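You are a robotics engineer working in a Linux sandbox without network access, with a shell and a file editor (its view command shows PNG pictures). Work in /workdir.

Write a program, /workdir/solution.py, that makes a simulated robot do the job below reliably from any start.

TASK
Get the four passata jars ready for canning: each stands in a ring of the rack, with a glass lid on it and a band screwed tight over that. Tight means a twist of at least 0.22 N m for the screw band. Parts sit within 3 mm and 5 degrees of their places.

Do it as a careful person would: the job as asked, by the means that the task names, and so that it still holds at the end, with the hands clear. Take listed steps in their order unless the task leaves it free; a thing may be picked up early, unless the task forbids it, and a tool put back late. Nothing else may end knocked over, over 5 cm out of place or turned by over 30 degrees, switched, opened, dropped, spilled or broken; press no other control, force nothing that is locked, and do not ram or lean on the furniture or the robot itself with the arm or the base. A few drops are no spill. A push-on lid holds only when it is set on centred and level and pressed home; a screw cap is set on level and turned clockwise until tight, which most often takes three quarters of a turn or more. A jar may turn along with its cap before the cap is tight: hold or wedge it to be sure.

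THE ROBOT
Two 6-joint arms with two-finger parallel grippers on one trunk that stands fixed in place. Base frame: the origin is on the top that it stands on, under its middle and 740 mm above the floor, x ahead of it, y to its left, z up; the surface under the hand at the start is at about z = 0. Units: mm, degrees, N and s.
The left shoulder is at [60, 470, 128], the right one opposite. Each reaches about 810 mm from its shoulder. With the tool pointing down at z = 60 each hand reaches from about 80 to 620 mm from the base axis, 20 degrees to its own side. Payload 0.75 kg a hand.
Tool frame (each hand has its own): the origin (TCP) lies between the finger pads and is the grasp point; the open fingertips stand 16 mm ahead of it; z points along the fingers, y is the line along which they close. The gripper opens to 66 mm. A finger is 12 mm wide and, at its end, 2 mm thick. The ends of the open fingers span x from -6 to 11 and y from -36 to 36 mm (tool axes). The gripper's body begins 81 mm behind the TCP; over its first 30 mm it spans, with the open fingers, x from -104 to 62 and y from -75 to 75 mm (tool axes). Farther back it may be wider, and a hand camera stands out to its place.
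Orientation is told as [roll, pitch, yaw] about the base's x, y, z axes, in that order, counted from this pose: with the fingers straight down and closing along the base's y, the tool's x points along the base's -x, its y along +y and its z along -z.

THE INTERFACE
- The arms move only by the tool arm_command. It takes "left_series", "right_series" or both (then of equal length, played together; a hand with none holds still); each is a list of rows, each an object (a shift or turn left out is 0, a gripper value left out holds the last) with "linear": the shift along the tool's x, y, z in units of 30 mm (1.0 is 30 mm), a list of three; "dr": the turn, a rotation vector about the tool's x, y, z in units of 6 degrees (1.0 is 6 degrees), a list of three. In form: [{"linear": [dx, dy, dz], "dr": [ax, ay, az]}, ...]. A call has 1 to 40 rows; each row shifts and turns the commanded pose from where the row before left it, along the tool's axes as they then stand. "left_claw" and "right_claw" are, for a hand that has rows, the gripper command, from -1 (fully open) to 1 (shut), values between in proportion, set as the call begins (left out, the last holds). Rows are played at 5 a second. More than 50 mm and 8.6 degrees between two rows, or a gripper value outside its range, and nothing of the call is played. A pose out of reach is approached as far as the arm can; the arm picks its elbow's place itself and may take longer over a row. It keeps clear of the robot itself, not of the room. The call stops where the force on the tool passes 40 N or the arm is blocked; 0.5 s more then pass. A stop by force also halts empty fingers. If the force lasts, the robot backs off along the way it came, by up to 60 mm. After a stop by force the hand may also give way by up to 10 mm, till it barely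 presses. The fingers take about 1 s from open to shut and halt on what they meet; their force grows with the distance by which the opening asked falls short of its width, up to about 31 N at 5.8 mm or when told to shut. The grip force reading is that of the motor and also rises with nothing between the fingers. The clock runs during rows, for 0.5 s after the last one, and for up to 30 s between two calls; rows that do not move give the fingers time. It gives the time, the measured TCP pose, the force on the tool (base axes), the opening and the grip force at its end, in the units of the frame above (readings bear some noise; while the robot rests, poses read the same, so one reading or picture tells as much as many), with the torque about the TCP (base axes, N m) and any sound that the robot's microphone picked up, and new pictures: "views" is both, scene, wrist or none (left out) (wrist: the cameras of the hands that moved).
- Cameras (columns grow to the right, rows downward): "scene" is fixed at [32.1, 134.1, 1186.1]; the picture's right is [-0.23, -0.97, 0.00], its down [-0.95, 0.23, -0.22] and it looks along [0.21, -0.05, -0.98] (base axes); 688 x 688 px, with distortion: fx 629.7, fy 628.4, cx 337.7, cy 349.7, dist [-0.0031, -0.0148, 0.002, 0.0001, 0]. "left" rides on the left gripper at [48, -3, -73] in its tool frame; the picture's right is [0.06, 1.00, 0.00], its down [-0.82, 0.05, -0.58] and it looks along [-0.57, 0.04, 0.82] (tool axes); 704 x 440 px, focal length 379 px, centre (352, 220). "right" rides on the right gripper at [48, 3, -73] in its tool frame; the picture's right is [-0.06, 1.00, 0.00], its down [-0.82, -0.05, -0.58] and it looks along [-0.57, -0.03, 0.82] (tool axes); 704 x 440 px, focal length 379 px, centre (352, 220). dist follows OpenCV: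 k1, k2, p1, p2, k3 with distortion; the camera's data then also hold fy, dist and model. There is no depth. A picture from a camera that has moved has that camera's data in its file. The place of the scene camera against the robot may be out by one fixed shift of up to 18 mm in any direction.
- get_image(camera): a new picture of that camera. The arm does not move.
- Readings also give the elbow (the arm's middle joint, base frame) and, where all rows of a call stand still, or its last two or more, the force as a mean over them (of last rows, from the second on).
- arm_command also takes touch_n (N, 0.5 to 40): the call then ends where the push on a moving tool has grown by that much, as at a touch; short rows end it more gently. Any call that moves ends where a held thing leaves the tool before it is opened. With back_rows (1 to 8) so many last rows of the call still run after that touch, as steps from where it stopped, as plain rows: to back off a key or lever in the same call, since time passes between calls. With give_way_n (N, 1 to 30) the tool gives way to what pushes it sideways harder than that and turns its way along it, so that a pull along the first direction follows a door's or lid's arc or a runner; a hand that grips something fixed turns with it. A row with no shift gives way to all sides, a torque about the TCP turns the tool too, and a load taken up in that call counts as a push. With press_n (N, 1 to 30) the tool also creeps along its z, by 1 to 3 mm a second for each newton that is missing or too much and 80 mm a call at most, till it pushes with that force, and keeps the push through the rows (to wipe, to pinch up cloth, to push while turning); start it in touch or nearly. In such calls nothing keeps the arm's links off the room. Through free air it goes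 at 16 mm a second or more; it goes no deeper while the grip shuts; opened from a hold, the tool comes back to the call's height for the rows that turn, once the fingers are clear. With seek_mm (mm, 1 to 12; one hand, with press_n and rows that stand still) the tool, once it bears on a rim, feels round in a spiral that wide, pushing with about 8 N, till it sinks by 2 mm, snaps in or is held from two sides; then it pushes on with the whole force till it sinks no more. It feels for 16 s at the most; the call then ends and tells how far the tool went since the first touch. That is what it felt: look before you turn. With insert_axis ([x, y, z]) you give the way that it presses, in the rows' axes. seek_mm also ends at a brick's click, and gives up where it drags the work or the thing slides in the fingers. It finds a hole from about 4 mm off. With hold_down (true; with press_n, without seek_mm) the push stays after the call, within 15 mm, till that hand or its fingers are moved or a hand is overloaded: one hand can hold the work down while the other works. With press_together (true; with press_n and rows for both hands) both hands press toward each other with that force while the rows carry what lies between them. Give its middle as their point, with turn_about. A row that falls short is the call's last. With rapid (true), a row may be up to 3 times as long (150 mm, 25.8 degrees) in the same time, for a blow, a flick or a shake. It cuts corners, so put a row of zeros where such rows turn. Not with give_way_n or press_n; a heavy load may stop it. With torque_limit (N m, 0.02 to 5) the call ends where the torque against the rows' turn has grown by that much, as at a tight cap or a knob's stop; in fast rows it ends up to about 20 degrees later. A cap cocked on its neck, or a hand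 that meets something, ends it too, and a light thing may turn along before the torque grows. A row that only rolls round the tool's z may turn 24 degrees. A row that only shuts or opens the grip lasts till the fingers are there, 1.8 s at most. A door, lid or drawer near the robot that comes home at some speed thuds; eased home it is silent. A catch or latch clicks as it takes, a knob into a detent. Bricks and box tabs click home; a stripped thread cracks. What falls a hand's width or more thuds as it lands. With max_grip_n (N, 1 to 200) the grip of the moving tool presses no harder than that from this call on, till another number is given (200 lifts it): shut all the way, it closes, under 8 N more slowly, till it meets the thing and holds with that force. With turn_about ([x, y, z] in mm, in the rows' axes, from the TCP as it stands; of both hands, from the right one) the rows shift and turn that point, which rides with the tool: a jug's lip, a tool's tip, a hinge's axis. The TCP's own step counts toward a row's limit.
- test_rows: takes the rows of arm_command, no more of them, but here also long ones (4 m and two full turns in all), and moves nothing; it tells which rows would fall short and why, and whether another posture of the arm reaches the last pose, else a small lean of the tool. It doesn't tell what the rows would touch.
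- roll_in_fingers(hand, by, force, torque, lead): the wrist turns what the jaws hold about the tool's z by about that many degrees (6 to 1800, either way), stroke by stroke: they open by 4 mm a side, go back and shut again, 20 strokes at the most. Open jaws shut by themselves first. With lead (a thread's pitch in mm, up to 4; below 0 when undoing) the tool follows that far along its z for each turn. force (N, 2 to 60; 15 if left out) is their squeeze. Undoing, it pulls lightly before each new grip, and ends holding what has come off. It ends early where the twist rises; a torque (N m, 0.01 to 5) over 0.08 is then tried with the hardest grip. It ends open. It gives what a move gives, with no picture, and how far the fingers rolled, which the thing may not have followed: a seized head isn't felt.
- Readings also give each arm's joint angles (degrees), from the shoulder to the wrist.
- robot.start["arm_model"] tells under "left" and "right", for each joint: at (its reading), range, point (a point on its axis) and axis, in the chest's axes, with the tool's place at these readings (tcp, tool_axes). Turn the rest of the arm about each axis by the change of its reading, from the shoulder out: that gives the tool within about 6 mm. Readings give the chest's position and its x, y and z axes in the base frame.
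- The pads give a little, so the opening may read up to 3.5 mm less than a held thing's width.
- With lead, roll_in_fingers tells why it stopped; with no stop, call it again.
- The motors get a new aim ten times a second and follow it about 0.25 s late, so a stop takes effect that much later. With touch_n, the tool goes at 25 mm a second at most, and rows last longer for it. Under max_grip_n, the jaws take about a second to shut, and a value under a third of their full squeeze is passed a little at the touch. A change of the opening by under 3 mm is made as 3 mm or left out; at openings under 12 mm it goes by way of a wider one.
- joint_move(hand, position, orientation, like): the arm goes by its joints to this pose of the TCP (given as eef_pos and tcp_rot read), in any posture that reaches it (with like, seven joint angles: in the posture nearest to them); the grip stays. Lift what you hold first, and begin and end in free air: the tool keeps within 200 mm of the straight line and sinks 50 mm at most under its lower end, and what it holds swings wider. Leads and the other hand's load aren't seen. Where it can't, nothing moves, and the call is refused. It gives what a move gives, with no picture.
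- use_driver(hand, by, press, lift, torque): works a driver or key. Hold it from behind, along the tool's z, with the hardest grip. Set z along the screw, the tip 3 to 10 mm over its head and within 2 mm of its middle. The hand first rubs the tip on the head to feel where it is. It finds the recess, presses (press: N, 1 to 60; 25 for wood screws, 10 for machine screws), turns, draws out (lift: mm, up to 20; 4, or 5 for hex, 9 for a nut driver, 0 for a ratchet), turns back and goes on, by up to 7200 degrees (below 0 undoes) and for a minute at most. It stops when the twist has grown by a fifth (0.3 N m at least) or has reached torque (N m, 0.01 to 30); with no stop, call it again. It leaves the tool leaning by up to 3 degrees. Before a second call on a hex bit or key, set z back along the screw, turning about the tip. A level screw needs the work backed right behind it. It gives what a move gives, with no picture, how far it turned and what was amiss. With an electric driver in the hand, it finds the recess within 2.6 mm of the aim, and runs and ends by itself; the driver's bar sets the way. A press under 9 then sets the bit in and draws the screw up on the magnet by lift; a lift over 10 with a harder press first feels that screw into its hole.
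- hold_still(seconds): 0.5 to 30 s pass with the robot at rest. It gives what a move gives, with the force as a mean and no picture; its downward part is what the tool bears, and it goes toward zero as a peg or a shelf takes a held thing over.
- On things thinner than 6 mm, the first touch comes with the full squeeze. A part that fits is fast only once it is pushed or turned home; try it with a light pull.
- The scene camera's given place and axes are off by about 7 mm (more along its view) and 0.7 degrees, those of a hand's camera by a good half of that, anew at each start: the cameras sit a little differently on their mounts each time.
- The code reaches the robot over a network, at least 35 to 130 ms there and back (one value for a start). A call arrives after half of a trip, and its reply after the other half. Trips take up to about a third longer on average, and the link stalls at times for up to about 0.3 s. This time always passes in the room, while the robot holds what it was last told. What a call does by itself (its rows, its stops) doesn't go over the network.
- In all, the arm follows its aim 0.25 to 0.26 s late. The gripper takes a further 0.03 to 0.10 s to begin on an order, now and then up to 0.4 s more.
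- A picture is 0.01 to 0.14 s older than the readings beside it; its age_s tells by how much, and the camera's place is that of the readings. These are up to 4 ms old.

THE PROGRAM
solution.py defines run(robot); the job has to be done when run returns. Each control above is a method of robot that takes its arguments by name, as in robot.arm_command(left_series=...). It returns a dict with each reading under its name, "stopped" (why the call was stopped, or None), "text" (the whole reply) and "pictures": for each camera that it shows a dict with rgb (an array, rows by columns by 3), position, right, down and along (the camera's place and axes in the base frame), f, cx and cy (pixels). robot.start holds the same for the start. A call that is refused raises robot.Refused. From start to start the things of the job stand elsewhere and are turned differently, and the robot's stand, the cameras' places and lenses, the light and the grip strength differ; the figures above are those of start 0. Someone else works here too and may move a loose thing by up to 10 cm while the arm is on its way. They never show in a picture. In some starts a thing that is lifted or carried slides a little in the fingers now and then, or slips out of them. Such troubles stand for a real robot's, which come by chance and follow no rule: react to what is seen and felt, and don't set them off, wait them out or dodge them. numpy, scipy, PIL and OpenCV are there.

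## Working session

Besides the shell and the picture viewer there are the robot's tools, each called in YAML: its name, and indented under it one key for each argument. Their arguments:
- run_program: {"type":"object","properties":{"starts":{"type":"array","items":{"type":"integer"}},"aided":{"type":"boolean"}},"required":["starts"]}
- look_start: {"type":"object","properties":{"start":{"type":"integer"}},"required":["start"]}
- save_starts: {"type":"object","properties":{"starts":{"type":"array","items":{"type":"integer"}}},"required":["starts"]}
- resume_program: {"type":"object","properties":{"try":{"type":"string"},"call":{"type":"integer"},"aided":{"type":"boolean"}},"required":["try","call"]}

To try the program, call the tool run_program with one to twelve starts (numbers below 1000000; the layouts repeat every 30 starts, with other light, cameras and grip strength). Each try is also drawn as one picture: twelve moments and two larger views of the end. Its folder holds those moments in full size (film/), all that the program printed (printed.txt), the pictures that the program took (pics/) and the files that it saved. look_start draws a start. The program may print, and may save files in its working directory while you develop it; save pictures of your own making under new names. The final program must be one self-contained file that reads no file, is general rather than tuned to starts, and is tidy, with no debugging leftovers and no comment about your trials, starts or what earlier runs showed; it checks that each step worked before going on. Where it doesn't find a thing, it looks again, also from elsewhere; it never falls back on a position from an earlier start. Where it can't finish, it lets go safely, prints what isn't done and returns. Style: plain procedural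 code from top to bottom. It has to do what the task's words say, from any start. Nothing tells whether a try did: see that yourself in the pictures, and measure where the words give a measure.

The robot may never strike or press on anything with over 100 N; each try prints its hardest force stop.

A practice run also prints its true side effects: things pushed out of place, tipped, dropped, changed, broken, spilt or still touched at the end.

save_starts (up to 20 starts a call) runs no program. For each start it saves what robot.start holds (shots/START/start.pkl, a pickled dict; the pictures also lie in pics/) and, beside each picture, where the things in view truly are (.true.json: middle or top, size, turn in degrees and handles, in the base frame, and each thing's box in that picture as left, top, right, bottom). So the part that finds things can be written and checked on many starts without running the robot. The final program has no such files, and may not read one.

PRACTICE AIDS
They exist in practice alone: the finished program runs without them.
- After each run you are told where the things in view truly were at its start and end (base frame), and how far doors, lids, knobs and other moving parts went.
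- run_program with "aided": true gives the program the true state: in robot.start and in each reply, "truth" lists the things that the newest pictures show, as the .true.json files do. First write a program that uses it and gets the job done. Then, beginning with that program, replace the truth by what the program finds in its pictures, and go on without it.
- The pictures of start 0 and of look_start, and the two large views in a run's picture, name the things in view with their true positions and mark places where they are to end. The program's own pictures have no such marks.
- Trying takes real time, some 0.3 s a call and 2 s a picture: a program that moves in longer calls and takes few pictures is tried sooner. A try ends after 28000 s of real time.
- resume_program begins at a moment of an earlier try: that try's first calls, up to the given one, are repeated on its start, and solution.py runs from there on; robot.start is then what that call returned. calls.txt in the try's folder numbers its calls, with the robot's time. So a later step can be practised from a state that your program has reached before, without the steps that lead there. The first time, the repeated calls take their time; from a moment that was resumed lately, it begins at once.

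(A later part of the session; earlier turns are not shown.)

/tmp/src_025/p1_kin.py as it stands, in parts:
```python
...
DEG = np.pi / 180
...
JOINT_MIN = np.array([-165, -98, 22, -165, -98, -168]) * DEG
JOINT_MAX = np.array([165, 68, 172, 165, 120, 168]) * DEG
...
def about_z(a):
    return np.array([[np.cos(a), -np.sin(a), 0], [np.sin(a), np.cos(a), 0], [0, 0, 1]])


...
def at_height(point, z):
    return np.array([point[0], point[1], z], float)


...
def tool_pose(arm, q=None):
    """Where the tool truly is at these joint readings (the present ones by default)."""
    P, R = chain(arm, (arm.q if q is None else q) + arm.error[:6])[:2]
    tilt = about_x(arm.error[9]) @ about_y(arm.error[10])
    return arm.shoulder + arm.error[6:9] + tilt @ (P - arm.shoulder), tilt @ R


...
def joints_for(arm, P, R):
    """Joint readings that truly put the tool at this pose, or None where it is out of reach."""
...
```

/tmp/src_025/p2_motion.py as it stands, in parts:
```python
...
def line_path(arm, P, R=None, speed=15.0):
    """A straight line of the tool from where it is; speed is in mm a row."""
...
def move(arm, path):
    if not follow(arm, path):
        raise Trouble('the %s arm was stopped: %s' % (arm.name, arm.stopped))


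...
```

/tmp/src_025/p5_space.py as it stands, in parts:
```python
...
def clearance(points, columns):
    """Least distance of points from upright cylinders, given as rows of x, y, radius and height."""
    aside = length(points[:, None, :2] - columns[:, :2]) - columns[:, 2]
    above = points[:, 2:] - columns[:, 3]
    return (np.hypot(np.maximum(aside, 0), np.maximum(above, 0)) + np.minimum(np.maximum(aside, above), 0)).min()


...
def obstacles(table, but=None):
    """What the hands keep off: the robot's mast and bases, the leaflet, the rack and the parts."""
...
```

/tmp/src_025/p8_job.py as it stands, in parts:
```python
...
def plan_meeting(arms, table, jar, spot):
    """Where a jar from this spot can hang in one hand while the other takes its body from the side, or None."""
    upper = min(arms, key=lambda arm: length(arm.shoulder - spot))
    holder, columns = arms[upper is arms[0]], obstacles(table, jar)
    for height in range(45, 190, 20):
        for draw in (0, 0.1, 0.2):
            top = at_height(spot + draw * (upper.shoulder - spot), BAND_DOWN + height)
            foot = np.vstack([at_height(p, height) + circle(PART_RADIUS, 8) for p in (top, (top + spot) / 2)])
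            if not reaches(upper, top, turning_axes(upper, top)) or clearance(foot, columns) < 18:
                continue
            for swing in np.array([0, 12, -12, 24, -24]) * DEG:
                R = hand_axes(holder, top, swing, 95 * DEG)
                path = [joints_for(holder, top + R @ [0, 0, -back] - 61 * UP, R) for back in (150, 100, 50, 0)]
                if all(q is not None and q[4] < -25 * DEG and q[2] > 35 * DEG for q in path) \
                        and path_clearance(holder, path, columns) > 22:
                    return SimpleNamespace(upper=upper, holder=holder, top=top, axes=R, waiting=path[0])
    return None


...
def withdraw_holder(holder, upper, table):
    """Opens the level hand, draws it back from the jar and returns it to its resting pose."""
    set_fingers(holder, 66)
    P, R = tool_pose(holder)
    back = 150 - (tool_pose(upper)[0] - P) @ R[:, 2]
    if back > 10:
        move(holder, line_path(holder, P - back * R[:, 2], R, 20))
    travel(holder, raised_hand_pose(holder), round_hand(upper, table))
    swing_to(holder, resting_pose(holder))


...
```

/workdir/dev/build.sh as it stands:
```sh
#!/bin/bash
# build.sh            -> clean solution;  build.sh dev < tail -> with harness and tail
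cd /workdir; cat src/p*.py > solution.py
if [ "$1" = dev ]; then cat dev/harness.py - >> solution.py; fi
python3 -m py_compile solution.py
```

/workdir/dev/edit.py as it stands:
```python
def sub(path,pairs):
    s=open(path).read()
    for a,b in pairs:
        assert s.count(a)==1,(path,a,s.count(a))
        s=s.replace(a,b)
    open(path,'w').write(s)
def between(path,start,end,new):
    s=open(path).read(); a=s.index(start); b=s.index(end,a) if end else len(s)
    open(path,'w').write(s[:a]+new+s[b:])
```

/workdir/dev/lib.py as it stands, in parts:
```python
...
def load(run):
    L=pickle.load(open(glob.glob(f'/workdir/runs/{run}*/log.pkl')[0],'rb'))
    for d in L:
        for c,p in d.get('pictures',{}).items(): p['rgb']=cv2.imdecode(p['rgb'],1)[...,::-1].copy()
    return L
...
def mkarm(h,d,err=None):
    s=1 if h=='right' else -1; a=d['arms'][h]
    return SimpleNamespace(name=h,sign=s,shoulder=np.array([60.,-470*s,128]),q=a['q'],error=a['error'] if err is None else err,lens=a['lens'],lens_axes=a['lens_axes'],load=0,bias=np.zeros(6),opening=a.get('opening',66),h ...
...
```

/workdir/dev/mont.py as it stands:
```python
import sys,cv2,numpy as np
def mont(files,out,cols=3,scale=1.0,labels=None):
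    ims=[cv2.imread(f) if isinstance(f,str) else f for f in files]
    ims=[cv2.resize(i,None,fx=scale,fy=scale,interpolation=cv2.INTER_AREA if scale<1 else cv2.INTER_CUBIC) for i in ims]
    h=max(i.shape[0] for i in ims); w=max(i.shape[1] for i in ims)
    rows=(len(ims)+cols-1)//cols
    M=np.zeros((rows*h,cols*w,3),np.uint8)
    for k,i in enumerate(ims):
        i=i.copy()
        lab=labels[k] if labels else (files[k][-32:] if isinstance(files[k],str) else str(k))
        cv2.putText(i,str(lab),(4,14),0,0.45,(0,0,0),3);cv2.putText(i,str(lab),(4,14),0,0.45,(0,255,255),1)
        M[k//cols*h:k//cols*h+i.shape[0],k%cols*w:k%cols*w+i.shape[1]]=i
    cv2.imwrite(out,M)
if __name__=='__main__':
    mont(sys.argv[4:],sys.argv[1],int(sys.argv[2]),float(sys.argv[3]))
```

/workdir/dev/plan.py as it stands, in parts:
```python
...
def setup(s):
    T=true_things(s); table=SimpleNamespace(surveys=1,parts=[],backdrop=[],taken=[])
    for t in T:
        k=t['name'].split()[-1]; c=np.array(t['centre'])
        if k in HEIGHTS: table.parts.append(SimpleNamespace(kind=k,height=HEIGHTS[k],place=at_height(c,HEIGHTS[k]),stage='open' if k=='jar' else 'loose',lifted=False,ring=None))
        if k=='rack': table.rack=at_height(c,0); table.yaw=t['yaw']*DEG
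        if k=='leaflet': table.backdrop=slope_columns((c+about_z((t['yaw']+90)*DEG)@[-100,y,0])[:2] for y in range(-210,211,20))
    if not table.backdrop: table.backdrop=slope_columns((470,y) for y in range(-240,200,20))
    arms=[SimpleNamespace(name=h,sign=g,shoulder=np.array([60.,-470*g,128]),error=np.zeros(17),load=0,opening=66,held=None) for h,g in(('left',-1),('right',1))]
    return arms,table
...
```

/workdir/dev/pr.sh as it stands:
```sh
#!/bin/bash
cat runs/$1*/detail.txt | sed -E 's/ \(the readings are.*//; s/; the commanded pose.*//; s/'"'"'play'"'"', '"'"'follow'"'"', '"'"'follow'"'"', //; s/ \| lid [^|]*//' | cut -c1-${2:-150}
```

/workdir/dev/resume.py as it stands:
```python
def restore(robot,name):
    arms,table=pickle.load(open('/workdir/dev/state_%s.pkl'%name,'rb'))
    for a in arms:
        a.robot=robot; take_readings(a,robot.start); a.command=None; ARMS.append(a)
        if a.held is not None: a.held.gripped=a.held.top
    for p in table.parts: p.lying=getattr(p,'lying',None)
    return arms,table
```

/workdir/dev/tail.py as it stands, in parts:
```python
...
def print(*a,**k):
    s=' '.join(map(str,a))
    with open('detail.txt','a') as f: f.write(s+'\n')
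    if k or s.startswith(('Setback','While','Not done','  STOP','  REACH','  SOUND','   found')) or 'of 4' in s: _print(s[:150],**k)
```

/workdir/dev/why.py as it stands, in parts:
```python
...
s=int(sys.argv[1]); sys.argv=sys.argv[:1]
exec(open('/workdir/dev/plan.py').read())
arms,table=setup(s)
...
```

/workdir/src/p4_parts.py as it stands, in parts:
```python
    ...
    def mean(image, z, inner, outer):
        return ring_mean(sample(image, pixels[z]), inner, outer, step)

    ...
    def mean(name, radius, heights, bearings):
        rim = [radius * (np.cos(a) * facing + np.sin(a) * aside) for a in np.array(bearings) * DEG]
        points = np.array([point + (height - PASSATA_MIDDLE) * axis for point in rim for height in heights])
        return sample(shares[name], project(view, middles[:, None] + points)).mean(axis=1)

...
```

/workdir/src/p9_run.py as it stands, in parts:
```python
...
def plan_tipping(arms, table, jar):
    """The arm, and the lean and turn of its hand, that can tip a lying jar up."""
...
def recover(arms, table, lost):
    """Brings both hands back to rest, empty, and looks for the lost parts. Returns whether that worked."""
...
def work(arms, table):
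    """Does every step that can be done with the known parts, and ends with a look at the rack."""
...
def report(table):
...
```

```bash
cd /workdir; dev/pr.sh 025_start36 170 | sed -n 1,60p
```

```text
t 247.3 j4.5 j4.4 j3.9 j3.3 l8.7 l8.1 l7.9 l6.2 b7.4 b6.4 b4.6 b4.3 105
   take l jar lean -0 gap 46.0
   lower 131 jar over -0.2 lean 0.3 off [0.7, -0.3] Fz 2.3
t 294.2 call 135 placed [159.5, 25.7, 95.0]
   take r lid lean -0 gap 44.2
   lower 154 lid over 1.4 lean 0.3 off [-1.1, 0.3] Fz 6.8
t 340.7 call 160 lidded [159.6, 26.1, 104.0]
   take r band lean -0 gap 53.2
   measure 170 lid lidded [159.7, 26.0, 104.0] ([-0.2, 0.3], 0.78)
   lower 182 band over -0.3 lean 0.2 off [-1.4, 0.3] Fz 6.7
t 385.8 call 188 banded [159.3, 26.7, 108.9]
t 500.3 call 228 screwed [160.7, 30.2, 103.4]
   twist True [(-0.31, 0.36), (-0.47, 0.55)] 2 52.6
   lower 264 band over 0.2 lean 0.6 off [2.1, -0.0] Fz 3.0
t 579.1 call 268 tight [159.5, 28.3, 103.0]
   take r band lean 16 gap 53.2
   lower 293 band over -0.1 lean 0.6 off [-1.6, -0.4] Fz 2.7
t 630.8 call 299 racked [409.2, -19.3, 108.7]
   take l jar lean 0 gap 46.2
   lower 320 jar over -0.3 lean 0.3 off [-0.5, 0.6] Fz 1.6
t 680.1 call 324 placed [160.7, -5.4, 95.0]
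   take r lid lean -0 gap 44.4
  STOP t 702.5 call 333 ['move', 'travel', 'go_to'] stopped in row 6 (right hand): the held thing left the tool
Setback: the right arm was stopped: stopped in row 6 (right hand): the held thing left the tool
   found again lid [464.2, -228.6, 16.0] False True t 734.8 lid [464, -234, 8] y59 t0 [0, 16]
   take r lid lean 0 gap 44.4
   lower 367 lid over 2.0 lean 0.1 off [-2.6, 0.4] Fz 8.3
t 788.8 call 373 lidded [160.7, -5.3, 104.3]
   take r band lean 0 gap 52.6
   measure 381 lid lidded [161.0, -5.6, 104.1] ([-0.2, 0.2], 0.78)
   lower 393 band over -0.7 lean 0.1 off [0.2, -0.2] Fz 5.2
t 829.7 call 399 banded [160.8, -6.8, 109.0]
t 944.3 call 442 screwed [158.6, -7.5, 103.1]
  STOP t 956.5 call 449 ['move', 'lift', 'g'] stopped in row 11 (right hand): the held thing left the tool
Setback: the right arm was stopped: stopped in row 11 (right hand): the held thing left the tool
   found again band [158.3, -12.4, 103.1] False True t 993.4 lid [160, -13, 96] y-36 t0 [88, 104] | jar [159, -13, 48] y61 t0 [0, 95] | band [159, -13, 93] y170 t0 [82, 1
   twist True [(0.16, -0.17), (0.19, -0.16), (0.05, -0.08), (0.21, -0.19), (0.35, -0.33)] 11 52.0
   lower 508 band over -0.7 lean 1.0 off [2.3, -0.6] Fz 1.6
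t 1085.8 call 512 tight [160.9, -8.6, 103.0]
   take l band lean 8 gap 52.0
   lower 539 band over 0.2 lean 0.5 off [-2.0, -0.1] Fz 0.3
t 1144.4 call 545 racked [390.3, 69.7, 109.8]
   take l jar lean -0 gap 47.0
   lower 564 jar over -0.5 lean 0.2 off [0.4, 0.2] Fz 0.2
t 1185.6 call 568 placed [160.1, -4.6, 95.0]
   take r lid lean -0 gap 44.2
   lower 588 lid over 0.6 lean 0.3 off [-0.5, 0.1] Fz 2.1
t 1233.7 call 594 lidded [160.9, -5.1, 103.9]
   take r band lean -0 gap 52.6
   measure 602 lid lidded [160.7, -5.0, 104.0] ([-0.1, 0.1], 0.81)
   lower 612 band over 0.0 lean 0.2 off [-1.2, 0.5] Fz 7.9
t 1274.4 call 618 banded [160.4, -4.4, 109.0]
t 1388.2 call 660 screwed [155.9, -3.5, 103.0]
   twist True [(0.14, -0.09), (0.19, -0.17), (0.36, -0.25), (0.32, -0.31), (0.49, -0.42)] 9 51.8
Setback: the left arm cannot reach [155. 141.  92.]
While clearing the hands: the left arm cannot reach [155. 141.  92.]
While clearing the hands: the left arm cannot reach [155. 141.  92.]
While clearing the hands: the left arm cannot reach [155. 141.  92.]
While clearing the hands: the left arm cannot reach [155. 141.  92.]
While clearing the hands: the left arm cannot reach [155. 141.  92.]
```

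```bash
cd /workdir; python3 dev/show.py 025_start36 c 660 700 | cut -c1-150; python3 - <<'E'
import sys; sys.path.insert(0,'dev')
from lib import *
L=pickle.load(open(glob.glob('runs/025_start36*/log.pkl')[0],'rb'))
for d in L[668:696]:
    if d['hand']=='left' and 'q' in d: print(d['n'],d['q']/DEG)
d=L[-1]; a=mkarm('left',d); u=mkarm('right',d); print(a.error[:6]/DEG)
P,R=tool_pose(a); print(P,R,tool_pose(u)[0])
JOINT_MIN[:]=-9; JOINT_MAX[:]=9
for b in range(0,160,15): print(b,joints_for(a,P-b*R[:,2],R)/DEG)
E
```

```text
660 r  travel go_to approach [159.5  -0.6 151.5] miss[-1.1 -0.8 -1.5] F[-0.2, 0.1, 0.0] g66.0
661 r PIC look_at approach tighten [159.5  -0.6 151.5]  
662 r  step_to grip tighten [156.1  -3.6 121.9] miss[ 0.  -0.1 -1.2] F[0.4, -0.1, 0.4] g66.0
663 r PIC look_at grip tighten [156.1  -3.6 121.9]  
664 r  step_to settle grip [155.5  -4.2 101.4] miss[ 0.5 -0.   0.8] F[0.0, -1.2, 0.2] g66.0
665 r  set_fingers grip tighten [155.5  -4.2 101.4]  F[0.1, 0.6, 1.2] g53.2
666 r  lift tighten [155.6  -4.4 164.6] miss[-0.  -0.3 -2.1] F[-0.2, 0.4, -3.9] g53.2
667 r  step_to settle tighten [154.9  -4.2 165.4] miss[-0.6 -0.4 -1.4] F[-0.5, 0.0, -4.5] g53.2
668 r  step_to settle tighten [155.1  -3.6 165.4] miss[-0.4  0.2 -1.4] F[0.7, 0.3, -2.7] g53.2
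669 l  swing_to tighten work [280.5 528.1 280.6]  F[-1.0, -0.4, 0.1] g66.0
670 l  travel tighten work [156.5 148.4  95.9] miss[-0.8  2.4  2. ] F[0.6, 1.0, -1.1] g66.0
671 r  set_fingers tighten work [155.1  -3.6 165.4]  F[-0.4, 0.4, -3.9] g53.2
672 r PIC tighten work _run_code [155.   -3.  165.4]  
673 l  step_to tighten work [152.6  49.9 100.6] miss[-2.8  3.3 -0.6] F[-0.5, 1.7, -0.9] g66.0
674 l  step_to settle tighten [155.6   1.4 107.9] miss[0.6 0.7 2.6] F[0.2, -0.4, 0.0] g66.0
675 l  step_to settle tighten [155.1   0.8 105. ] miss[ 0.1  0.1 -0.3] F[-0.4, -0.2, -0.1] g66.0
676 l  set_fingers hold_body tighten [155.1   0.8 105. ]  F[-0.2, -1.3, 0.3] g54.2
677 r  twist_tight twist_tight tighten [154.4  -2.8 165.4] miss[-0.6  0.2  0. ] F[-0.3, -0.1, -3.8] g53.2
678 r  twist_tight twist_tight tighten [153.9  -3.1 165.5] miss[-1.1 -0.1  0.1] F[0.7, 0.9, -1.4] g53.2
679 r  twist_tight twist_tight tighten [154.   -2.9 165.6] miss[-1.   0.2  0.2] F[0.4, 1.7, -1.9] g53.2
680 r  twist_tight twist_tight tighten [153.4  -3.3 165.8] miss[-1.6 -0.3  0.4] F[0.2, 1.3, -2.0] g53.0
681 r  twist_tight twist_tight tighten [154.3  -3.  165.1] miss[-0.7  0.  -0.3] F[1.2, 1.0, -2.9] g52.4
682 r  twist_tight twist_tight tighten [154.4  -2.7 165.5] miss[-0.6  0.3  0.1] F[-0.5, 1.0, -1.6] g52.0
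683 r  twist_tight twist_tight tighten [154.   -2.7 165.5] miss[-1.   0.3  0.1] F[0.5, -0.4, -4.4] g51.8
684 r  twist_tight twist_tight tighten [153.8  -2.7 165.5] miss[-1.2  0.3  0.1] F[0.4, 0.2, -2.3] g51.8
685 r  twist_tight twist_tight tighten [152.9  -2.9 165.4] miss[-2.1  0.1  0. ] F[-0.4, -0.8, -4.6] g51.8
686 r  tighten work [153.   -3.  165.5] miss[ 0.1 -0.1  0.1] F[0.2, 0.9, -2.1] g51.8
687 l  set_fingers withdraw_holder tighten [155.3   0.8 105.1]  F[-0.3, 0.6, -1.2] g66.0
688 l  set_fingers withdraw_holder recover [153.    0.3 104.9]  F[-1.5, -0.3, 0.2] g66.0
689 l  set_fingers withdraw_holder recover [153.1   0.3 105.1]  F[-0.2, -0.5, -0.6] g66.0
690 l  set_fingers withdraw_holder recover [153.4   0.3 105.2]  F[-0.5, -0.3, -0.3] g66.0
691 l  set_fingers withdraw_holder recover [153.5   0.3 105.2]  F[0.7, -0.2, -0.8] g66.0
692 l  set_fingers withdraw_holder recover [153.5   0.4 105.2]  F[0.5, -0.3, -0.2] g66.0
693 l  set_fingers withdraw_holder recover [153.3   0.4 105.2]  F[-0.5, 0.3, -0.7] g66.0
694 l  set_fingers withdraw_holder recover [153.3   0.4 105.3]  F[0.2, -1.3, -1.2] g66.0
695 l  set_fingers withdraw_holder recover [153.4   0.4 105.4]  F[0.2, 0.1, 0.0] g66.0
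696 l  set_fingers withdraw_holder recover [153.4   0.5 105.5]  F[0.5, -1.2, -0.8] g66.0
697 l  set_fingers withdraw_holder recover [153.4   0.5 105.5]  F[-0.8, -0.1, -0.4] g66.0
698 l  set_fingers withdraw_holder recover [153.5   0.5 105.6]  F[0.1, -0.7, -0.1] g66.0
699 l  set_fingers withdraw_holder recover [153.5   0.5 105.6]  F[0.5, -0.8, -0.8] g66.0
670 [-51.47  24.25 158.93  38.78 -97.75  -0.15]
673 [-66.4   24.44 142.75  24.39 -83.2   -7.75]
674 [-70.    26.53 133.31  20.78 -76.89  -9.29]
675 [-70.21  27.04 133.21  20.41 -77.08  -8.89]
[ 0.23 -0.13  0.16  0.43  0.02  2.02]
[153.51   0.47 105.56] [[ 0.    1.   -0.01]
 [-0.1  -0.01 -1.  ]
 [-1.    0.    0.1 ]] [152.99  -3.   165.5 ]
0 [-70.37  26.92 133.21  20.51 -76.99  -8.92]
15 [-69.29  26.22 136.13  21.43 -79.18  -8.42]
30 [-68.09  25.63 138.97  22.48 -81.39  -7.87]
45 [-66.76  25.16 141.75  23.69 -83.63  -7.25]
60 [-65.27  24.81 144.44  25.08 -85.89  -6.53]
75 [-63.61  24.61 147.07  26.68 -88.18  -5.71]
90 [-61.73  24.56 149.61  28.53 -90.49  -4.74]
105 [-59.6   24.68 152.06  30.69 -92.8   -3.59]
120 [-57.18  25.   154.41  33.2  -95.1   -2.23]
135 [-54.4   25.52 156.66  36.16 -97.34  -0.6 ]
150 [-51.21  26.27 158.77  39.63 -99.46   1.36]
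```

```bash
cd /workdir; cat > /tmp/e.py <<'E'
import sys; sys.path.insert(0,'dev')
from edit import *
sub('src/p8_job.py',[("q is not None and q[4] < -25 * DEG and","q is not None and -93 * DEG < q[4] < -25 * DEG and"),
("""    back = 150 - (tool_pose(upper)[0] - P) @ R[:, 2]
    if back > 10:
        move(holder, line_path(holder, P - back * R[:, 2], R, 20))
""","""    for back in np.arange(150 - (tool_pose(upper)[0] - P) @ R[:, 2], 10, -15):
        if joints_for(holder, P - back * R[:, 2], R) is not None:
            move(holder, line_path(holder, P - back * R[:, 2], R, 20))
            break
""")])
sub('dev/plan.py',[("lifted=False,ring=None","lifted=False,ring=None,lying=None")])
E
python3 /tmp/e.py; nproc; timeout 560 python3 dev/plan.py 0 1 2 3 4 5 6 7 8 9 10 11 12 13 14 | cut -c1-230
```

```text
2
0 [] 4s L0/22 (190,-5) L0/21 L0/22 h65 L0/22 | L0/21 (160,-5) R0/21 R0/22 h85 L0/22 | L0/22 (160,-5) R0/22 R0/22 h85 L0/22 | L0/22 (160,-5) R0/22 R0/22 h85 L0/22
1 [('band', array([ 375., -254.]))] 13s L0/20 (160,-5) L0/21 R0/22 h85 L0/22 | L0/22 (160,-5) R0/21 R0/21 h85 L0/22 | L0/22 (160,-5) R0/22 R0/22 h85 L0/22 |  there is no spot to work on a jar
2 [] 6s L0/22 (160,10) R0/16 R0/21 h85 R8/18 | L0/22 (160,-5) R0/22 R0/22 h85 R0/21 | L0/22 (160,-5) R0/22 R0/21 h85 R0/22 | L0/22 (160,-5) R0/22 R0/22 h45 R0/22
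3 [] 5s L0/22 (160,-5) L0/22 R0/21 h65 L0/21 | L0/22 (160,-5) L0/22 R0/21 h65 L0/22 | L0/22 (160,-5) R0/21 R0/22 h65 L0/22 | L0/22 (160,-5) R0/22 R0/20 h65 L0/22
4 [] 10s L0/22 (145,-35) R0/22 R0/22 h85 L16/15 | L0/22 (145,-35) R0/22 R0/22 h85 R0/21 | L0/22 (145,-35) R0/22 R0/22 h85 L0/22 | L0/22 (145,-35) R0/22 R0/22 h85 L0/21
5 [] 7s L0/22 (160,10) R0/21 R0/22 h85 R8/18 | L0/22 (160,10) R0/19 R0/22 h85 R0/21 | L0/21 (160,10) R0/22 R0/22 h85 R0/22 | L0/22 (160,10) R0/20 R0/22 h85 R0/21
6 [] 6s L0/22 (160,25) R0/21 R0/22 h65 R16/15 | L0/22 (160,-5) R0/20 R0/22 h65 L8/18 | L0/22 (160,-5) R0/22 R0/22 h65 R0/22 | L0/22 (160,-5) R0/22 R0/22 h65 L0/21
7 [] 9s L0/21 (160,10) R0/13 R0/22 h85 L8/18 | L0/22 (145,-35) R0/21 R0/21 h105 L0/21 | L0/22 (145,-35) R0/21 R0/22 h125 L0/22 | L0/22 (145,-35) R0/22 R0/22 h125 L0/22
8 [] 7s L0/22 (160,-5) L0/21 R0/22 h85 R16/15 | L0/21 (160,-5) R0/21 R0/22 h85 R0/21 | L0/22 (160,-5) R0/21 R0/20 h85 L0/22 | L0/22 (160,-5) R0/22 R0/22 h85 L0/21
9 [] 8s L0/22 (310,70) R-16/11 R16/14 h125 L8/18 | L0/19 (310,70) R16/15 R16/15 h145 L0/21 | L0/22 (130,85) R8/18 R-8/15 h145 R0/22 | L0/22 (130,85) R8/18 R-8/15 h145 R0/21
10 [('lid', array([ 351., -292.])), ('band', array([ 345., -455.]))] 5s L0/22 (160,-5) R0/22 R0/22 h85 R16/15 | L0/22 (160,-5) R0/22 R0/22 h85 L8/18 | L0/22 (160,-5) R0/15 R0/21 h85 L0/22
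11 [('lid', array([429., -59.])), ('band', array([ 489., -315.]))] 4s L0/22 (160,-5) R-8/15 R0/22 h125 L0/22 | L0/22 (160,-5) R0/22 R0/22 h85 L0/21 | L0/22 (160,-5) R0/22 R0/22 h85 L0/22
12 [] 12s L0/22 (70,145) L24/11 L0/22 h125 L0/22 | L0/22 (145,-65) R0/22 R0/21 h125 L0/21 | L0/22 (145,-65) R0/22 R0/21 h125 L0/22 | L0/22 (145,-65) R0/22 R0/22 h125 L0/21
13 [] 5s L0/22 (145,40) R0/22 L0/21 h65 L0/22 | L0/21 (160,-5) R0/21 R0/22 h65 L0/21 | L0/22 (160,-5) R0/22 R0/22 h65 L0/22 | L0/22 (160,-5) R0/21 R0/22 h65 L0/22
14 [] 4s L0/21 (250,10) R0/21 R0/22 h65 L0/22 | L0/22 (250,-20) L0/21 R0/22 h65 L0/21 | L0/22 (160,-5) R0/22 R0/21 h85 L0/22 | L0/22 (160,-5) R0/22 R0/22 h85 L0/21
```

```bash
cd /workdir; timeout 560 python3 dev/plan.py 15 16 17 18 19 20 21 22 23 24 25 26 27 28 29 | cut -c1-230
```

```text
15 [] 13s L16/15 (100,-125) R0/22 R0/22 h145 R0/22 | L16/15 (100,-125) R0/21 R0/22 h145 R0/21 | L16/15 (100,-125) R0/15 R-16/8 h165 L16/15 | L16/13 (100,-125) L16/15 L24/10 h165 L16/14
16 [] 6s L0/22 (190,-50) R0/22 R0/21 h85 R16/15 | L0/22 (145,-65) L0/21 R0/21 h85 L0/22 | L0/22 (160,-5) R0/22 R-8/15 h85 R0/21 | L0/22 (160,-5) R0/22 R0/22 h85 L0/21
17 [('lid', array([ 459., -185.])), ('band', array([ 456., -459.]))] 45s L0/22 (145,40) L0/22 R0/22 h85 L8/18 | L0/22 (145,-35) R0/22 R0/20 h85 R0/22 | L0/22 (145,-35) R0/22 R-16/13 h85 L0/21 |  there is no spot to work on a jar
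18 [] 5s L0/22 (160,-5) R0/22 L0/21 h85 R16/15 | L0/22 (160,-5) R0/22 R0/20 h65 L8/18 | L0/22 (160,-5) R0/22 R0/22 h65 R0/19 | L0/22 (160,-5) R0/19 R0/22 h65 L0/22
19 [] 5s L0/22 (220,-5) L0/21 R0/22 h125 L16/15 | L0/22 (160,-5) R0/22 R0/20 h65 L8/18 | L0/22 (160,-5) L0/22 R0/22 h65 L0/22 | L0/22 (160,-5) R-8/18 R0/22 h65 L0/22
20 [('band', array([ 557., -186.]))] 34s L0/22 (145,-50) R0/21 L0/22 h125 L0/22 | L0/22 (145,-50) R0/22 R0/22 h125 L0/21 | L0/21 (145,-50) R0/19 L8/18 h125 L0/22 |  there is no spot to work on a jar
21 [] 7s L0/22 (160,-5) R0/21 R0/22 h145 R16/15 | L0/22 (160,-5) R0/20 R0/17 h85 R0/21 | L0/22 (160,-5) R0/22 R0/22 h85 L0/22 | L0/22 (160,-5) R0/22 R0/22 h85 L0/22
22 [] 7s L0/22 (160,-5) R0/22 R0/21 h125 L16/15 | L0/22 (160,-5) R0/22 R-8/14 h85 R8/18 | L0/22 (160,-5) R0/22 R0/22 h85 R0/22 | L0/22 (160,-5) R0/22 R0/22 h65 R0/22
23 [] 7s L0/21 (160,-5) R0/21 R0/22 h85 L0/22 | L0/22 (160,-5) R0/22 R0/22 h85 L0/21 | L0/22 (160,-5) R16/11 R0/21 h125 L0/22 | L0/22 (160,-5) R0/22 R0/22 h125 L0/22
24 [] 5s L0/22 (190,-20) L0/22 R0/21 h65 L16/15 | L0/22 (160,-5) R0/22 R0/21 h85 L0/21 | L0/22 (160,-5) R0/22 R0/22 h85 L0/22 | L0/22 (160,-5) R0/22 R0/22 h85 L0/22
25 [] 13s L0/19 (160,-5) R0/19 R0/22 h85 L16/15 | L0/22 (160,-5) L0/22 R0/22 h85 R0/21 | L0/22 (145,-35) R0/22 R-16/13 h85 L0/22 | L0/22 (145,-35) R0/22 R0/22 h85 L0/21
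26 [('band', array([ 457., -283.]))] 10s L0/22 (160,10) R0/22 L0/22 h45 L16/15 | L0/22 (160,-5) R0/21 R0/22 h65 L0/21 | L0/22 (160,-5) R0/22 R0/19 h65 L0/22 |  there is no spot to work on a jar
27 [] 5s L0/21 (190,10) R0/20 R0/22 h65 L8/18 | L0/21 (160,-5) R0/22 R0/22 h85 L0/21 | L0/22 (160,-5) R0/20 R0/22 h85 L0/22 | L0/22 (160,-5) R0/22 R0/22 h85 L0/21
28 [] 4s L0/22 (235,10) L0/22 L0/21 h45 L0/22 | L0/21 (160,-5) R0/22 L0/22 h65 L0/21 | L0/22 (160,-5) R0/20 R0/22 h65 L0/22 | L0/22 (160,-5) R0/22 R0/22 h65 L0/22
29 [] 7s L0/21 (145,40) L0/21 R8/18 h65 L0/22 | L0/22 (160,-5) R0/19 R0/22 h85 L0/21 | L0/22 (160,-5) R-8/18 R0/22 h125 L0/22 | L0/22 (160,-5) R0/20 R0/22 h125 L0/21
```

```bash
cd /workdir; python3 - <<'E'
import sys; sys.path.insert(0,'dev')
from lib import *
for s in (17,20,1,26):
    print(s,[(t['name'].split()[-1],t['centre'][:2],t['yaw']) for t in true_things(s) if t['name'].split()[-1] in('lid','leaflet','rack')])
E
tail -3 runs/021_start47/detail.txt; grep "^t " runs/021_start47/detail.txt | head -3; tail -2 runs/021_start50/detail.txt
```

```text
17 [('rack', [323.0, -15.0], -3.0), ('lid', [459.0, -185.0], 78.0), ('lid', [337.0, -282.0], -104.0), ('lid', [250.0, -441.0], -51.0), ('lid', [90.0, -104.0], -71.0)]
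20 [('rack', [224.0, 114.0], 86.0), ('lid', [295.0, -130.0], -160.0), ('lid', [278.0, -326.0], -9.0), ('lid', [456.0, -101.0], -180.0), ('leaflet', [611.0, 132.0], -88.0)]
1 [('rack', [332.0, 124.0], -96.0), ('lid', [144.0, 127.0], -87.0), ('lid', [423.0, -401.0], -35.0), ('lid', [477.0, -212.0], -160.0), ('leaflet', [598.0, 98.0], -86.0)]
26 [('rack', [361.0, 71.0], 89.0), ('lid', [281.0, -355.0], 41.0), ('lid', [263.0, -438.0], -148.0), ('lid', [294.0, -210.0], -83.0), ('leaflet', [601.0, 31.0], -94.0)]
   lower 991 band over -0.5 lean 0.8 off [-1.4, -0.4] Fz 4.5
t 2017.3 call 997 racked [279.2, -56.6, 108.9]
4 of 4 jars stand closed in the rack.
t 251.6 j4.6 j4.4 j3.7 j2.2 l8.6 l7.5 l7.4 l7.1 b7.5 b7.4 b5.6 b3.6 105
t 299.0 call 133 placed [160.7, -7.4, 95.0]
t 521.5 call 260 lidded [161.0, -6.4, 104.0]
3 of 4 jars stand closed in the rack.
Not done: a jar has no lid
```

```bash
cd /workdir; cat > dev/cont.sh <<'E'
#!/bin/bash
# cont.sh STATE [python lines run after recover]: dev build that goes on from a saved state
cd /workdir
( cat dev/resume.py; cat <<X
def run(robot):
    arms,table=restore(robot,'$1')
    lost=[]
    for _ in range(${3:-6}):
        if not recover(arms,table,lost): break
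        try:
            ${2:-work(arms,table)}
            break
        except (Trouble,robot.Refused) as trouble:
            print('Setback:',trouble.args[0]); lost=list(trouble.args[1:])
    recover(arms,table,[]); report(table)
X
cat dev/tail.py ) | dev/build.sh dev
E
chmod +x dev/cont.sh; ls dev/state*; dev/cont.sh 025_start30_308 "jar=next(p for p in table.parts if p.lying is not None); advance(arms,table,jar); advance(arms,table,jar); advance(arms,table,jar)"
```

```text
dev/state_021_start45_1172.pkl
dev/state_021_start45_352.pkl
dev/state_025_start30_308.pkl
```

resume_program:
  try: "025_start30"
  call: 308
  aided: true

```text
start 30: the program ran to its end; ended at 838 s after 79 calls; force stops 0; side effects: none; picture: runs/026_start30/film.png
truly, at the start (base frame, mm): canning rack middle [361.0, 135.0, 31.0], turned 178.0 degrees; passata jar middle [86.0, 275.0, 48.0], turned 53.0 degrees; glass lid middle [170.0, 164.0, 8.0], turned 170.0 degrees; passata jar middle [267.0, 479.0, 48.0], turned 45.0 degrees; glass lid middle [240.0, -216.0, 8.0], turned -88.0 degrees; passata jar middle [332.0, 364.0, 48.0], turned -52.0 degrees; glass lid middle [509.0, -377.0, 8.0], turned 155.0 degrees; passata jar middle [364.0, 453.0, 48.0], turned -83.0 degrees; glass lid middle [161.0, -254.0, 8.0], turned 100.0 degrees; screw band middle [118.0, 75.0, 11.0], turned -16.0 degrees; screw band middle [391.0, -145.0, 11.0], turned -100.0 degrees; screw band middle [259.0, -95.0, 11.0], turned 44.0 degrees; screw band middle [325.0, -227.0, 11.0], turned -65.0 degrees; canner load leaflet middle [597.0, 88.0, 133.0], turned -92.0 degrees
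truly, at the end (base frame, mm): canning rack middle [361.0, 135.0, 31.0], turned 178.0 degrees; passata jar middle [406.0, 88.0, 54.0], turned 156.0 degrees; glass lid middle [407.0, 88.0, 102.0], turned -112.0 degrees; passata jar middle [267.0, 479.0, 48.0], turned 45.0 degrees; glass lid middle [166.0, -4.0, 96.0], turned -36.0 degrees; passata jar middle [166.0, -5.0, 48.0], turned -5.0 degrees; glass lid middle [509.0, -377.0, 8.0], turned 155.0 degrees; passata jar middle [364.0, 453.0, 48.0], turned -83.0 degrees; glass lid middle [161.0, -254.0, 8.0], turned 100.0 degrees; screw band middle [406.0, 88.0, 98.0], turned 169.0 degrees; screw band middle [391.0, -145.0, 11.0], turned -100.0 degrees; screw band middle [259.0, -95.0, 11.0], turned 44.0 degrees; screw band middle [325.0, -227.0, 11.0], turned -65.0 degrees; canner pot middle [595.0, 585.0, 80.0], turned -90.0 degrees
  STOP t 672.5 call 0 ['run', '<module>', '_run_code', '_run_module_as_main'] stopped in row 7 (left hand): the held thing left the tool; the commande
   found again jar [241.6, 255.0, 28.0] lying True t 697.8 
   found standing [268.3, 330.4, 94.8] jar [276, 331, 48] y38 t0 [0, 95]
1 of 4 jars stand closed in the rack.
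Not done: a jar has no lid
Not done: a jar has no band
Not done: a jar has no lid
```

```bash
cd /workdir; cat > /tmp/t4.py <<'E'
import sys; sys.argv=sys.argv[:1]; sys.path.insert(0,'dev')
from plan import *
rng=np.random.default_rng(0)
res={'open':[], 'closed':[]}; bad=[]
for s in range(30):
    arms,table=setup(s)
    for jar in [p for p in table.parts if p.kind=='jar']:
        home=jar.place.copy()
        for mode in res:
            for k in range(3):
                jar.kind,jar.height=('jar',95.) if mode=='open' else ('band',103.)
                a,b=(home,np.array([160,0,0.])) if mode=='open' else (np.array([160,0,0.]),table.rack)
                t=rng.choice([0,0,rng.random()])
                mid=at_height(a+t*(b-a),28)+about_z(rng.random()*7)[:,0]*rng.uniform(30,110)
                ax=about_z(rng.random()*7)[:,0]
                jar.place,jar.lying=mid+ax*50,ax
                cols=obstacles(table,jar)
                if clearance(np.array([mid+ax*d for d in(-25,0,25)]),cols)<26: continue
                try: plan_tipping(arms,table,jar); res[mode].append(1)
                except Trouble: res[mode].append(0); bad.append((s,mode,mid[:2].round(),round(np.arctan2(ax[1],ax[0])/DEG),round(clearance(np.array([mid+ax*d for d in(-25,0,25)]),cols))))
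        jar.place,jar.lying,jar.kind,jar.height=home,None,'jar',95.
print({k:(np.mean(v),len(v)) for k,v in res.items()})
for b in bad[:40]: print(b)
E
python3 /tmp/t4.py
```

```text
{'open': (np.float64(0.7937219730941704), 223), 'closed': (np.float64(0.8677685950413223), 121)}
(0, 'open', array([276., 346.]), 124, 29)
(0, 'open', array([272., 261.]), -131, 43)
(0, 'closed', array([219.,  54.]), 12, 33)
(1, 'open', array([254., 373.]), 173, 48)
(1, 'open', array([403., 466.]), 167, 36)
(1, 'open', array([339., 510.]), -50, 40)
(2, 'open', array([222., -19.]), 33, 31)
(3, 'open', array([201., -15.]), -125, 32)
(4, 'closed', array([96., 49.]), -89, 45)
(4, 'closed', array([150.,  41.]), 80, 43)
(5, 'open', array([92., 57.]), -94, 42)
(6, 'closed', array([190.,  12.]), 27, 36)
(6, 'open', array([195.,  76.]), -73, 50)
(7, 'open', array([136., 199.]), 129, 43)
(7, 'open', array([178., 351.]), 116, 43)
(7, 'open', array([138., 338.]), 146, 32)
(7, 'open', array([333., 223.]), -140, 28)
(7, 'open', array([257., 275.]), -35, 36)
(8, 'open', array([326., 300.]), -15, 38)
(8, 'closed', array([84., 42.]), -75, 38)
(8, 'open', array([368., 261.]), -38, 27)
(9, 'open', array([156.,  81.]), -97, 36)
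(9, 'open', array([368., 104.]), 152, 29)
(10, 'open', array([186., -36.]), -52, 41)
(10, 'closed', array([78., 38.]), -84, 28)
(10, 'open', array([356., 275.]), -10, 31)
(11, 'open', array([183.,  48.]), -15, 55)
(11, 'open', array([183., 536.]), 108, 37)
(12, 'open', array([160., 214.]), 16, 50)
(13, 'open', array([286., 402.]), 56, 35)
(13, 'open', array([247., 251.]), 2, 30)
(13, 'open', array([249.,  57.]), 92, 34)
(14, 'open', array([240., 439.]), -105, 46)
(14, 'open', array([333., 311.]), 26, 26)
(14, 'closed', array([232.,  44.]), 87, 29)
(15, 'open', array([ 47., 331.]), 11, 26)
(16, 'closed', array([217.,  95.]), 62, 37)
(16, 'open', array([359., 192.]), -163, 56)
(16, 'open', array([172., 274.]), 118, 47)
(16, 'open', array([276., 238.]), -33, 29)
```

```bash
cd /workdir; dev/pr.sh 025_start35 170 | grep -n -B14 -A14 "does not go"; echo ------; dev/pr.sh 025_start43 170 | grep -n -B8 -A8 "Setback"
```

```text
2-   take l jar lean 0 gap 46.8
3-   lower 125 jar over 0.1 lean 0.1 off [-2.3, -0.0] Fz -2.2
4-t 290.6 call 129 placed [160.5, 7.8, 95.0]
5-   take r lid lean -0 gap 44.6
6-   lower 149 lid over 2.2 lean 1.1 off [-1.1, 0.3] Fz 7.7
7-t 341.2 call 155 lidded [161.8, 9.4, 103.8]
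8-   take r band lean -0 gap 51.5
9-   hold 173 band [-1.3, -0.0, 0.1] -5.5
10-   lower 173 band over 5.1 lean 4.9 off [-3.5, 0.6] Fz 10.4
11-   lower 186 band over 7.3 lean 0.4 off [-3.3, 0.8] Fz 10.4
12-   lower 199 band over 7.0 lean 0.5 off [-3.2, 0.6] Fz 11.2
13-   lower 212 band over 12.9 lean 0.8 off [-8.0, 1.0] Fz 15.1
14-   hold 225 band [-0.9, -0.1, -0.0] -3.7
15-   lower 225 band over 12.8 lean 0.7 off [-7.8, 1.3] Fz 16.2
16:Setback: a band does not go on its jar
17-   lower 241 band over -0.3 lean 0.8 off [-1.7, 1.6] Fz 20.5
18-   found again lid [162.9, 11.3, 104.0] False True t 521.6 jar [166, 10, 48] y89 t0 [0, 95]
19-   take r band lean -0 gap 51.5
20-   lower 272 band over 0.3 lean 0.4 off [-0.5, 0.4] Fz 0.5
21-t 572.6 call 278 banded [160.8, 9.2, 109.3]
22-t 693.8 call 320 screwed [164.8, 15.6, 103.5]
23-   twist True [(-0.28, 0.28), (-0.14, 0.12), (-0.32, 0.33), (-0.26, 0.28), (-0.46, 0.46)] 8 51.8
24-   lower 363 band over -0.1 lean 0.3 off [1.7, 0.8] Fz 1.8
25-t 786.0 call 367 tight [163.0, 14.9, 103.0]
26-   take r band lean 8 gap 51.5
27-   lower 392 band over -0.3 lean 0.8 off [-1.2, -0.2] Fz -1.1
28-t 840.1 call 398 racked [362.6, -19.0, 109.3]
29-   take l jar lean 0 gap 46.8
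30-   lower 418 jar over 0.3 lean 1.0 off [-1.1, 0.3] Fz 5.2
------
1-t 253.9 j4.5 j4.4 j3.9 j2.0 l10.4 l9.4 l8.6 l7.7 b5.7 b5.1 b4.1 b3.6 105
2-   take l jar lean 0 gap 46.5
3-   lower 127 jar over 0.6 lean 0.1 off [-2.2, 0.3] Fz 2.1
4-t 300.5 call 131 placed [236.1, 8.0, 95.0]
5-   take r lid lean 0 gap 44.3
6-   lower 151 lid over 3.2 lean 0.3 off [-0.3, -0.2] Fz 7.4
7-t 347.9 call 157 lidded [236.3, 10.3, 104.1]
8-   measure 159 band loose [150.0, 174.0, 21.0] None
9:Setback: a band is not where it was
10-   found again band [196.0, 160.0, 21.0] False True t 382.4 band [208, 157, 11] y-37 t0 [0, 21]
11-   take l band lean 0 gap 51.6
12-   lower 188 band over -0.0 lean 0.3 off [-0.8, -0.1] Fz 8.7
13-t 428.4 call 194 banded [236.5, 11.1, 109.4]
14-t 546.5 call 238 screwed [239.6, 18.9, 103.0]
15-   twist True [(-0.11, 0.05), (0.02, 0.06), (-0.35, 0.39), (-0.28, 0.36), (-0.33, 0.37)] 6 51.7
16-   lower 280 band over -0.1 lean 0.2 off [0.9, -0.9] Fz 1.0
17-t 636.0 call 284 tight [240.1, 18.1, 103.0]
--
48-   hold 591 band [-1.7, 0.5, -2.2] -1.2
49-   lower 591 band over 2.2 lean 0.1 off [-5.5, 0.7] Fz 2.8
50-t 1243.6 call 597 banded [162.3, 3.4, 109.3]
51-t 1361.0 call 638 screwed [168.4, 7.9, 103.8]
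52-   twist True [(0.0, 0.02), (-0.16, 0.16), (-0.19, 0.25), (-0.43, 0.46), (-0.37, 0.42)] 6 51.7
53-   lower 677 band over 0.6 lean 0.9 off [0.6, -0.1] Fz 4.5
54-t 1444.5 call 681 tight [168.1, 7.2, 103.0]
55-   take l band lean 0 gap 52.0
56:Setback: the rack is not where it was
57-   lower 710 band over 0.6 lean 0.6 off [-1.7, 0.0] Fz 3.5
58-   take l band lean 0 gap 51.8
59-   lower 741 band over -0.2 lean 0.7 off [-1.2, 0.4] Fz 2.9
60-t 1565.3 call 747 racked [308.5, 116.0, 109.5]
61-   take l jar lean 0 gap 47.0
62-   lower 767 jar over 0.6 lean 0.1 off [-1.1, -0.8] Fz 4.8
63-t 1613.9 call 771 placed [159.4, -6.3, 95.0]
64-   take r lid lean 0 gap 44.0
```

```bash
cd /workdir; python3 dev/show.py 025_start35 c 155 228 | cut -c1-130; python3 dev/show.py 025_start35 164 168 171 173 186 199 212 225 177
```

```text
155 r  travel go_to approach [ 149.  -219.8   71.3] miss[1.  1.9 0.3] F[0.2, 0.2, -1.3] g65.9
156 r PIC look_at approach put_on [ 149.  -219.8   71.3]  
157 r  step_to grip put_on [ 150.6 -215.6   39.9] miss[ 1.   0.5 -0.4] F[0.8, 0.6, 0.2] g65.9
158 r PIC look_at grip put_on [ 150.6 -215.6   39.9]  
159 r  step_to settle grip [ 150.3 -215.    18.1] miss[ 0.6  0.4 -0.4] F[0.9, 0.9, -0.7] g65.9
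160 r  set_fingers grip put_on [ 150.3 -215.    18.1]  F[0.4, -1.9, 0.0] g51.5
161 r  lift put_on [ 150.9 -215.8   43.6] miss[-0.2 -0.5  0.4] F[0.1, 0.4, -0.3] g51.5
162 r  travel go_to look_past [242.6 -17.1 179. ] miss[-0.7 -1.1  2. ] F[0.0, -1.6, -0.8] g51.5
163 r PIC look_past sight_jar lay_on [242.6 -17.1 179. ]  
164 r  lower lay_on put_on [163.1  10.3 169.2] miss[ 1.1 -0.9  1.6] F[0.8, -1.1, -0.4] g51.5
165 r  step_to lower lay_on [163.1  11.2 151.5] miss[ 1.1 -0.   2.9] F[0.5, 0.9, 0.0] g51.5
166 r PIC lower lay_on put_on [163.1  11.2 151.5]  
167 r  step_to lower lay_on [161.1   9.9 140.8] miss[-0.9 -1.4 -0.7] F[-1.5, -2.2, -0.6] g51.5
168 r  step_to lower lay_on [161.5   9.7 132.2] miss[-0.4 -1.5 -2.2] F[0.6, -0.4, -1.0] g51.5
169 r  step_to lower lay_on [162.3  11.4 128. ] miss[0.4 0.1 0.6] F[0.2, -2.4, -0.9] g51.5
170 r  lower lay_on put_on [162.4  12.2 114.2] miss[0.5 0.9 0.7] F[0.1, -0.8, -1.2] g51.5
171 r PIC lower lay_on put_on [162.4  12.2 114.2]  
172 r  lower lay_on put_on [161.8  13.5 110.7] miss[-0.1  2.3 11.2] F[0.0, -3.0, 10.4] g51.5
173 r PIC lower lay_on put_on [161.8  13.5 110.7]  
174 r  lift lay_on put_on [162.2  13.9 153.9] miss[ 0.4  0.4 -1.8] F[0.2, 1.9, 0.1] g51.5
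175 r  travel go_to look_past [241.7 -20.2 174.7] miss[-0.   1.9 -1.3] F[1.4, 2.0, 0.7] g51.5
176 r PIC look_past sight_jar lay_on [241.7 -20.2 174.7]  
177 r  lower lay_on put_on [160.8  11.4 167.9] miss[0.3 1.6 0.4] F[0.4, -0.6, -0.4] g51.5
178 r  step_to lower lay_on [161.   12.4 149.7] miss[0.5 2.6 1.2] F[0.6, 1.6, 1.3] g51.5
179 r PIC lower lay_on put_on [161.   12.4 149.7]  
180 r  step_to lower lay_on [160.5   9.7 140.1] miss[-0.1 -0.1 -1.4] F[-0.6, -0.3, -0.5] g51.5
181 r  step_to lower lay_on [160.7   9.7 134.8] miss[ 0.1 -0.2  0.3] F[0.3, -0.1, -0.4] g51.5
182 r  step_to lower lay_on [160.8  10.2 128.2] miss[0.3 0.3 0.7] F[-0.8, -0.2, -0.8] g51.5
183 r  lower lay_on put_on [160.    9.6 113.6] miss[-0.5 -0.3  0.2] F[-0.2, -1.2, -1.1] g51.5
184 r PIC lower lay_on put_on [160.    9.6 113.6]  
185 r  lower lay_on put_on [160.3  12.4 112.8] miss[-0.2  2.5 13.3] F[-1.4, -3.4, 10.4] g51.5
186 r PIC lower lay_on put_on [160.3  12.4 112.8]  
187 r  lift lay_on put_on [160.5  12.3 156. ] miss[ 0.2 -0.  -1.8] F[-1.0, -0.6, -0.6] g51.5
188 r  travel go_to look_past [239.7 -19.8 174.7] miss[-1.1  2.  -1.2] F[1.2, 2.3, 0.3] g51.5
189 r PIC look_past sight_jar lay_on [239.7 -19.8 174.7]  
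190 r  lower lay_on put_on [162.7   9.8 167.1] miss[-0.3  0.5 -0.7] F[-0.1, -0.7, -1.2] g51.5
191 r  step_to lower lay_on [162.3   9.8 148.9] miss[-0.7  0.4  0.2] F[0.1, 0.1, 0.4] g51.5
192 r PIC lower lay_on put_on [162.3   9.8 148.9]  
193 r  step_to lower lay_on [162.8  10.5 143.3] miss[-0.1  1.1  1.7] F[0.7, 0.5, 0.7] g51.5
194 r  step_to lower lay_on [162.6   8.3 132.8] miss[-0.4 -1.2 -1.8] F[0.4, -2.3, -1.0] g51.5
195 r  step_to lower lay_on [163.    9.5 127.9] miss[0.  0.  0.3] F[-0.3, -0.6, -0.4] g51.5
196 r  lower lay_on put_on [162.9  10.9 114.5] miss[-0.1  1.4  0.9] F[-0.5, 0.6, 0.7] g51.5
197 r PIC lower lay_on put_on [162.9  10.9 114.5]  
198 r  lower lay_on put_on [162.8  11.6 112.6] miss[-0.2  2.2 13. ] F[1.0, -1.8, 11.2] g51.5
199 r PIC lower lay_on put_on [162.8  11.6 112.6]  
200 r  lift lay_on put_on [162.6  10.7 155.4] miss[-0.1 -0.9 -2.2] F[0.8, -0.1, -0.3] g51.5
201 r  travel go_to look_past [240.5 -22.3 176.5] miss[-0.1  0.4  0.9] F[-0.1, 0.0, -0.1] g51.5
202 r PIC look_past sight_jar lay_on [240.5 -22.3 176.5]  
203 r  lower lay_on put_on [161.5   8.8 168.1] miss[ 1.2 -0.7  0.3] F[-0.4, 0.5, 0.1] g51.5
204 r  step_to lower lay_on [161.8   9.2 150.1] miss[ 1.5 -0.4  1.3] F[-0.3, -0.4, -0.8] g51.5
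205 r PIC lower lay_on put_on [161.8   9.2 150.1]  
206 r  step_to lower lay_on [159.7   9.6 141.7] miss[-0.5  0.1 -0.1] F[0.0, 0.2, 0.2] g51.5
207 r  step_to lower lay_on [159.7   8.5 133.8] miss[-0.6 -1.1 -1. ] F[-0.8, 0.8, 0.3] g51.5
208 r  step_to lower lay_on [159.7   8.4 127.3] miss[-0.6 -1.2 -0.5] F[-0.7, -0.4, -1.0] g51.5
209 r  lower lay_on put_on [160.   11.8 118.9] miss[-0.2  2.3  5.1] F[-1.2, -1.1, 4.7] g51.5
210 r PIC lower lay_on put_on [160.   11.8 118.9]  
211 r  lower lay_on put_on [160.5  15.  118.7] miss[ 0.3  5.4 18.9] F[-0.4, -0.8, 15.1] g51.5
212 r PIC lower lay_on put_on [160.5  15.  118.7]  
213 r  lift lay_on put_on [161.   16.2 160.7] miss[ 0.5  1.2 -3. ] F[0.5, -0.4, -0.6] g51.5
214 r  travel go_to look_past [241.5 -23.6 172.7] miss[ 0.5  1.9 -2.3] F[0.0, 1.5, -0.5] g51.5
215 r PIC look_past sight_jar lay_on [241.5 -23.6 172.7]  
216 r  lower lay_on put_on [166.6   9.  168.1] miss[1.5 0.7 0.4] F[-0.2, -0.3, -0.2] g51.5
217 r  step_to lower lay_on [165.9   8.5 148.7] miss[0.8 0.3 0. ] F[0.0, -1.1, -0.5] g51.5
218 r PIC lower lay_on put_on [165.9   8.5 148.7]  
219 r  step_to lower lay_on [165.5   8.8 143. ] miss[0.4 0.7 1.2] F[0.4, -0.8, -0.2] g51.5
220 r  step_to lower lay_on [164.9   6.8 136.2] miss[-0.2 -1.3  1.4] F[-0.1, -2.7, -0.9] g51.5
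221 r  step_to lower lay_on [164.8   8.8 127.4] miss[-0.3  0.7 -0.4] F[-0.4, -0.9, 0.2] g51.5
222 r  lower lay_on put_on [165.2  10.5 118.9] miss[0.1 2.4 5.1] F[-0.1, 0.3, 3.4] g51.5
223 r PIC lower lay_on put_on [165.2  10.5 118.9]  
224 r  lower lay_on put_on [164.7  12.9 118.5] miss[-0.4  4.8 18.6] F[0.1, -4.1, 16.2] g51.5
225 r PIC lower lay_on put_on [164.7  12.9 118.5]  
226 r  lift lay_on put_on [164.8  13.1 159.6] miss[ 0.1  0.2 -3.9] F[0.0, -0.5, -1.4] g51.5
227 l  set_fingers empty_hand recover [279.8 530.3 280.1]  F[-0.8, -0.1, -0.5] g65.9
```

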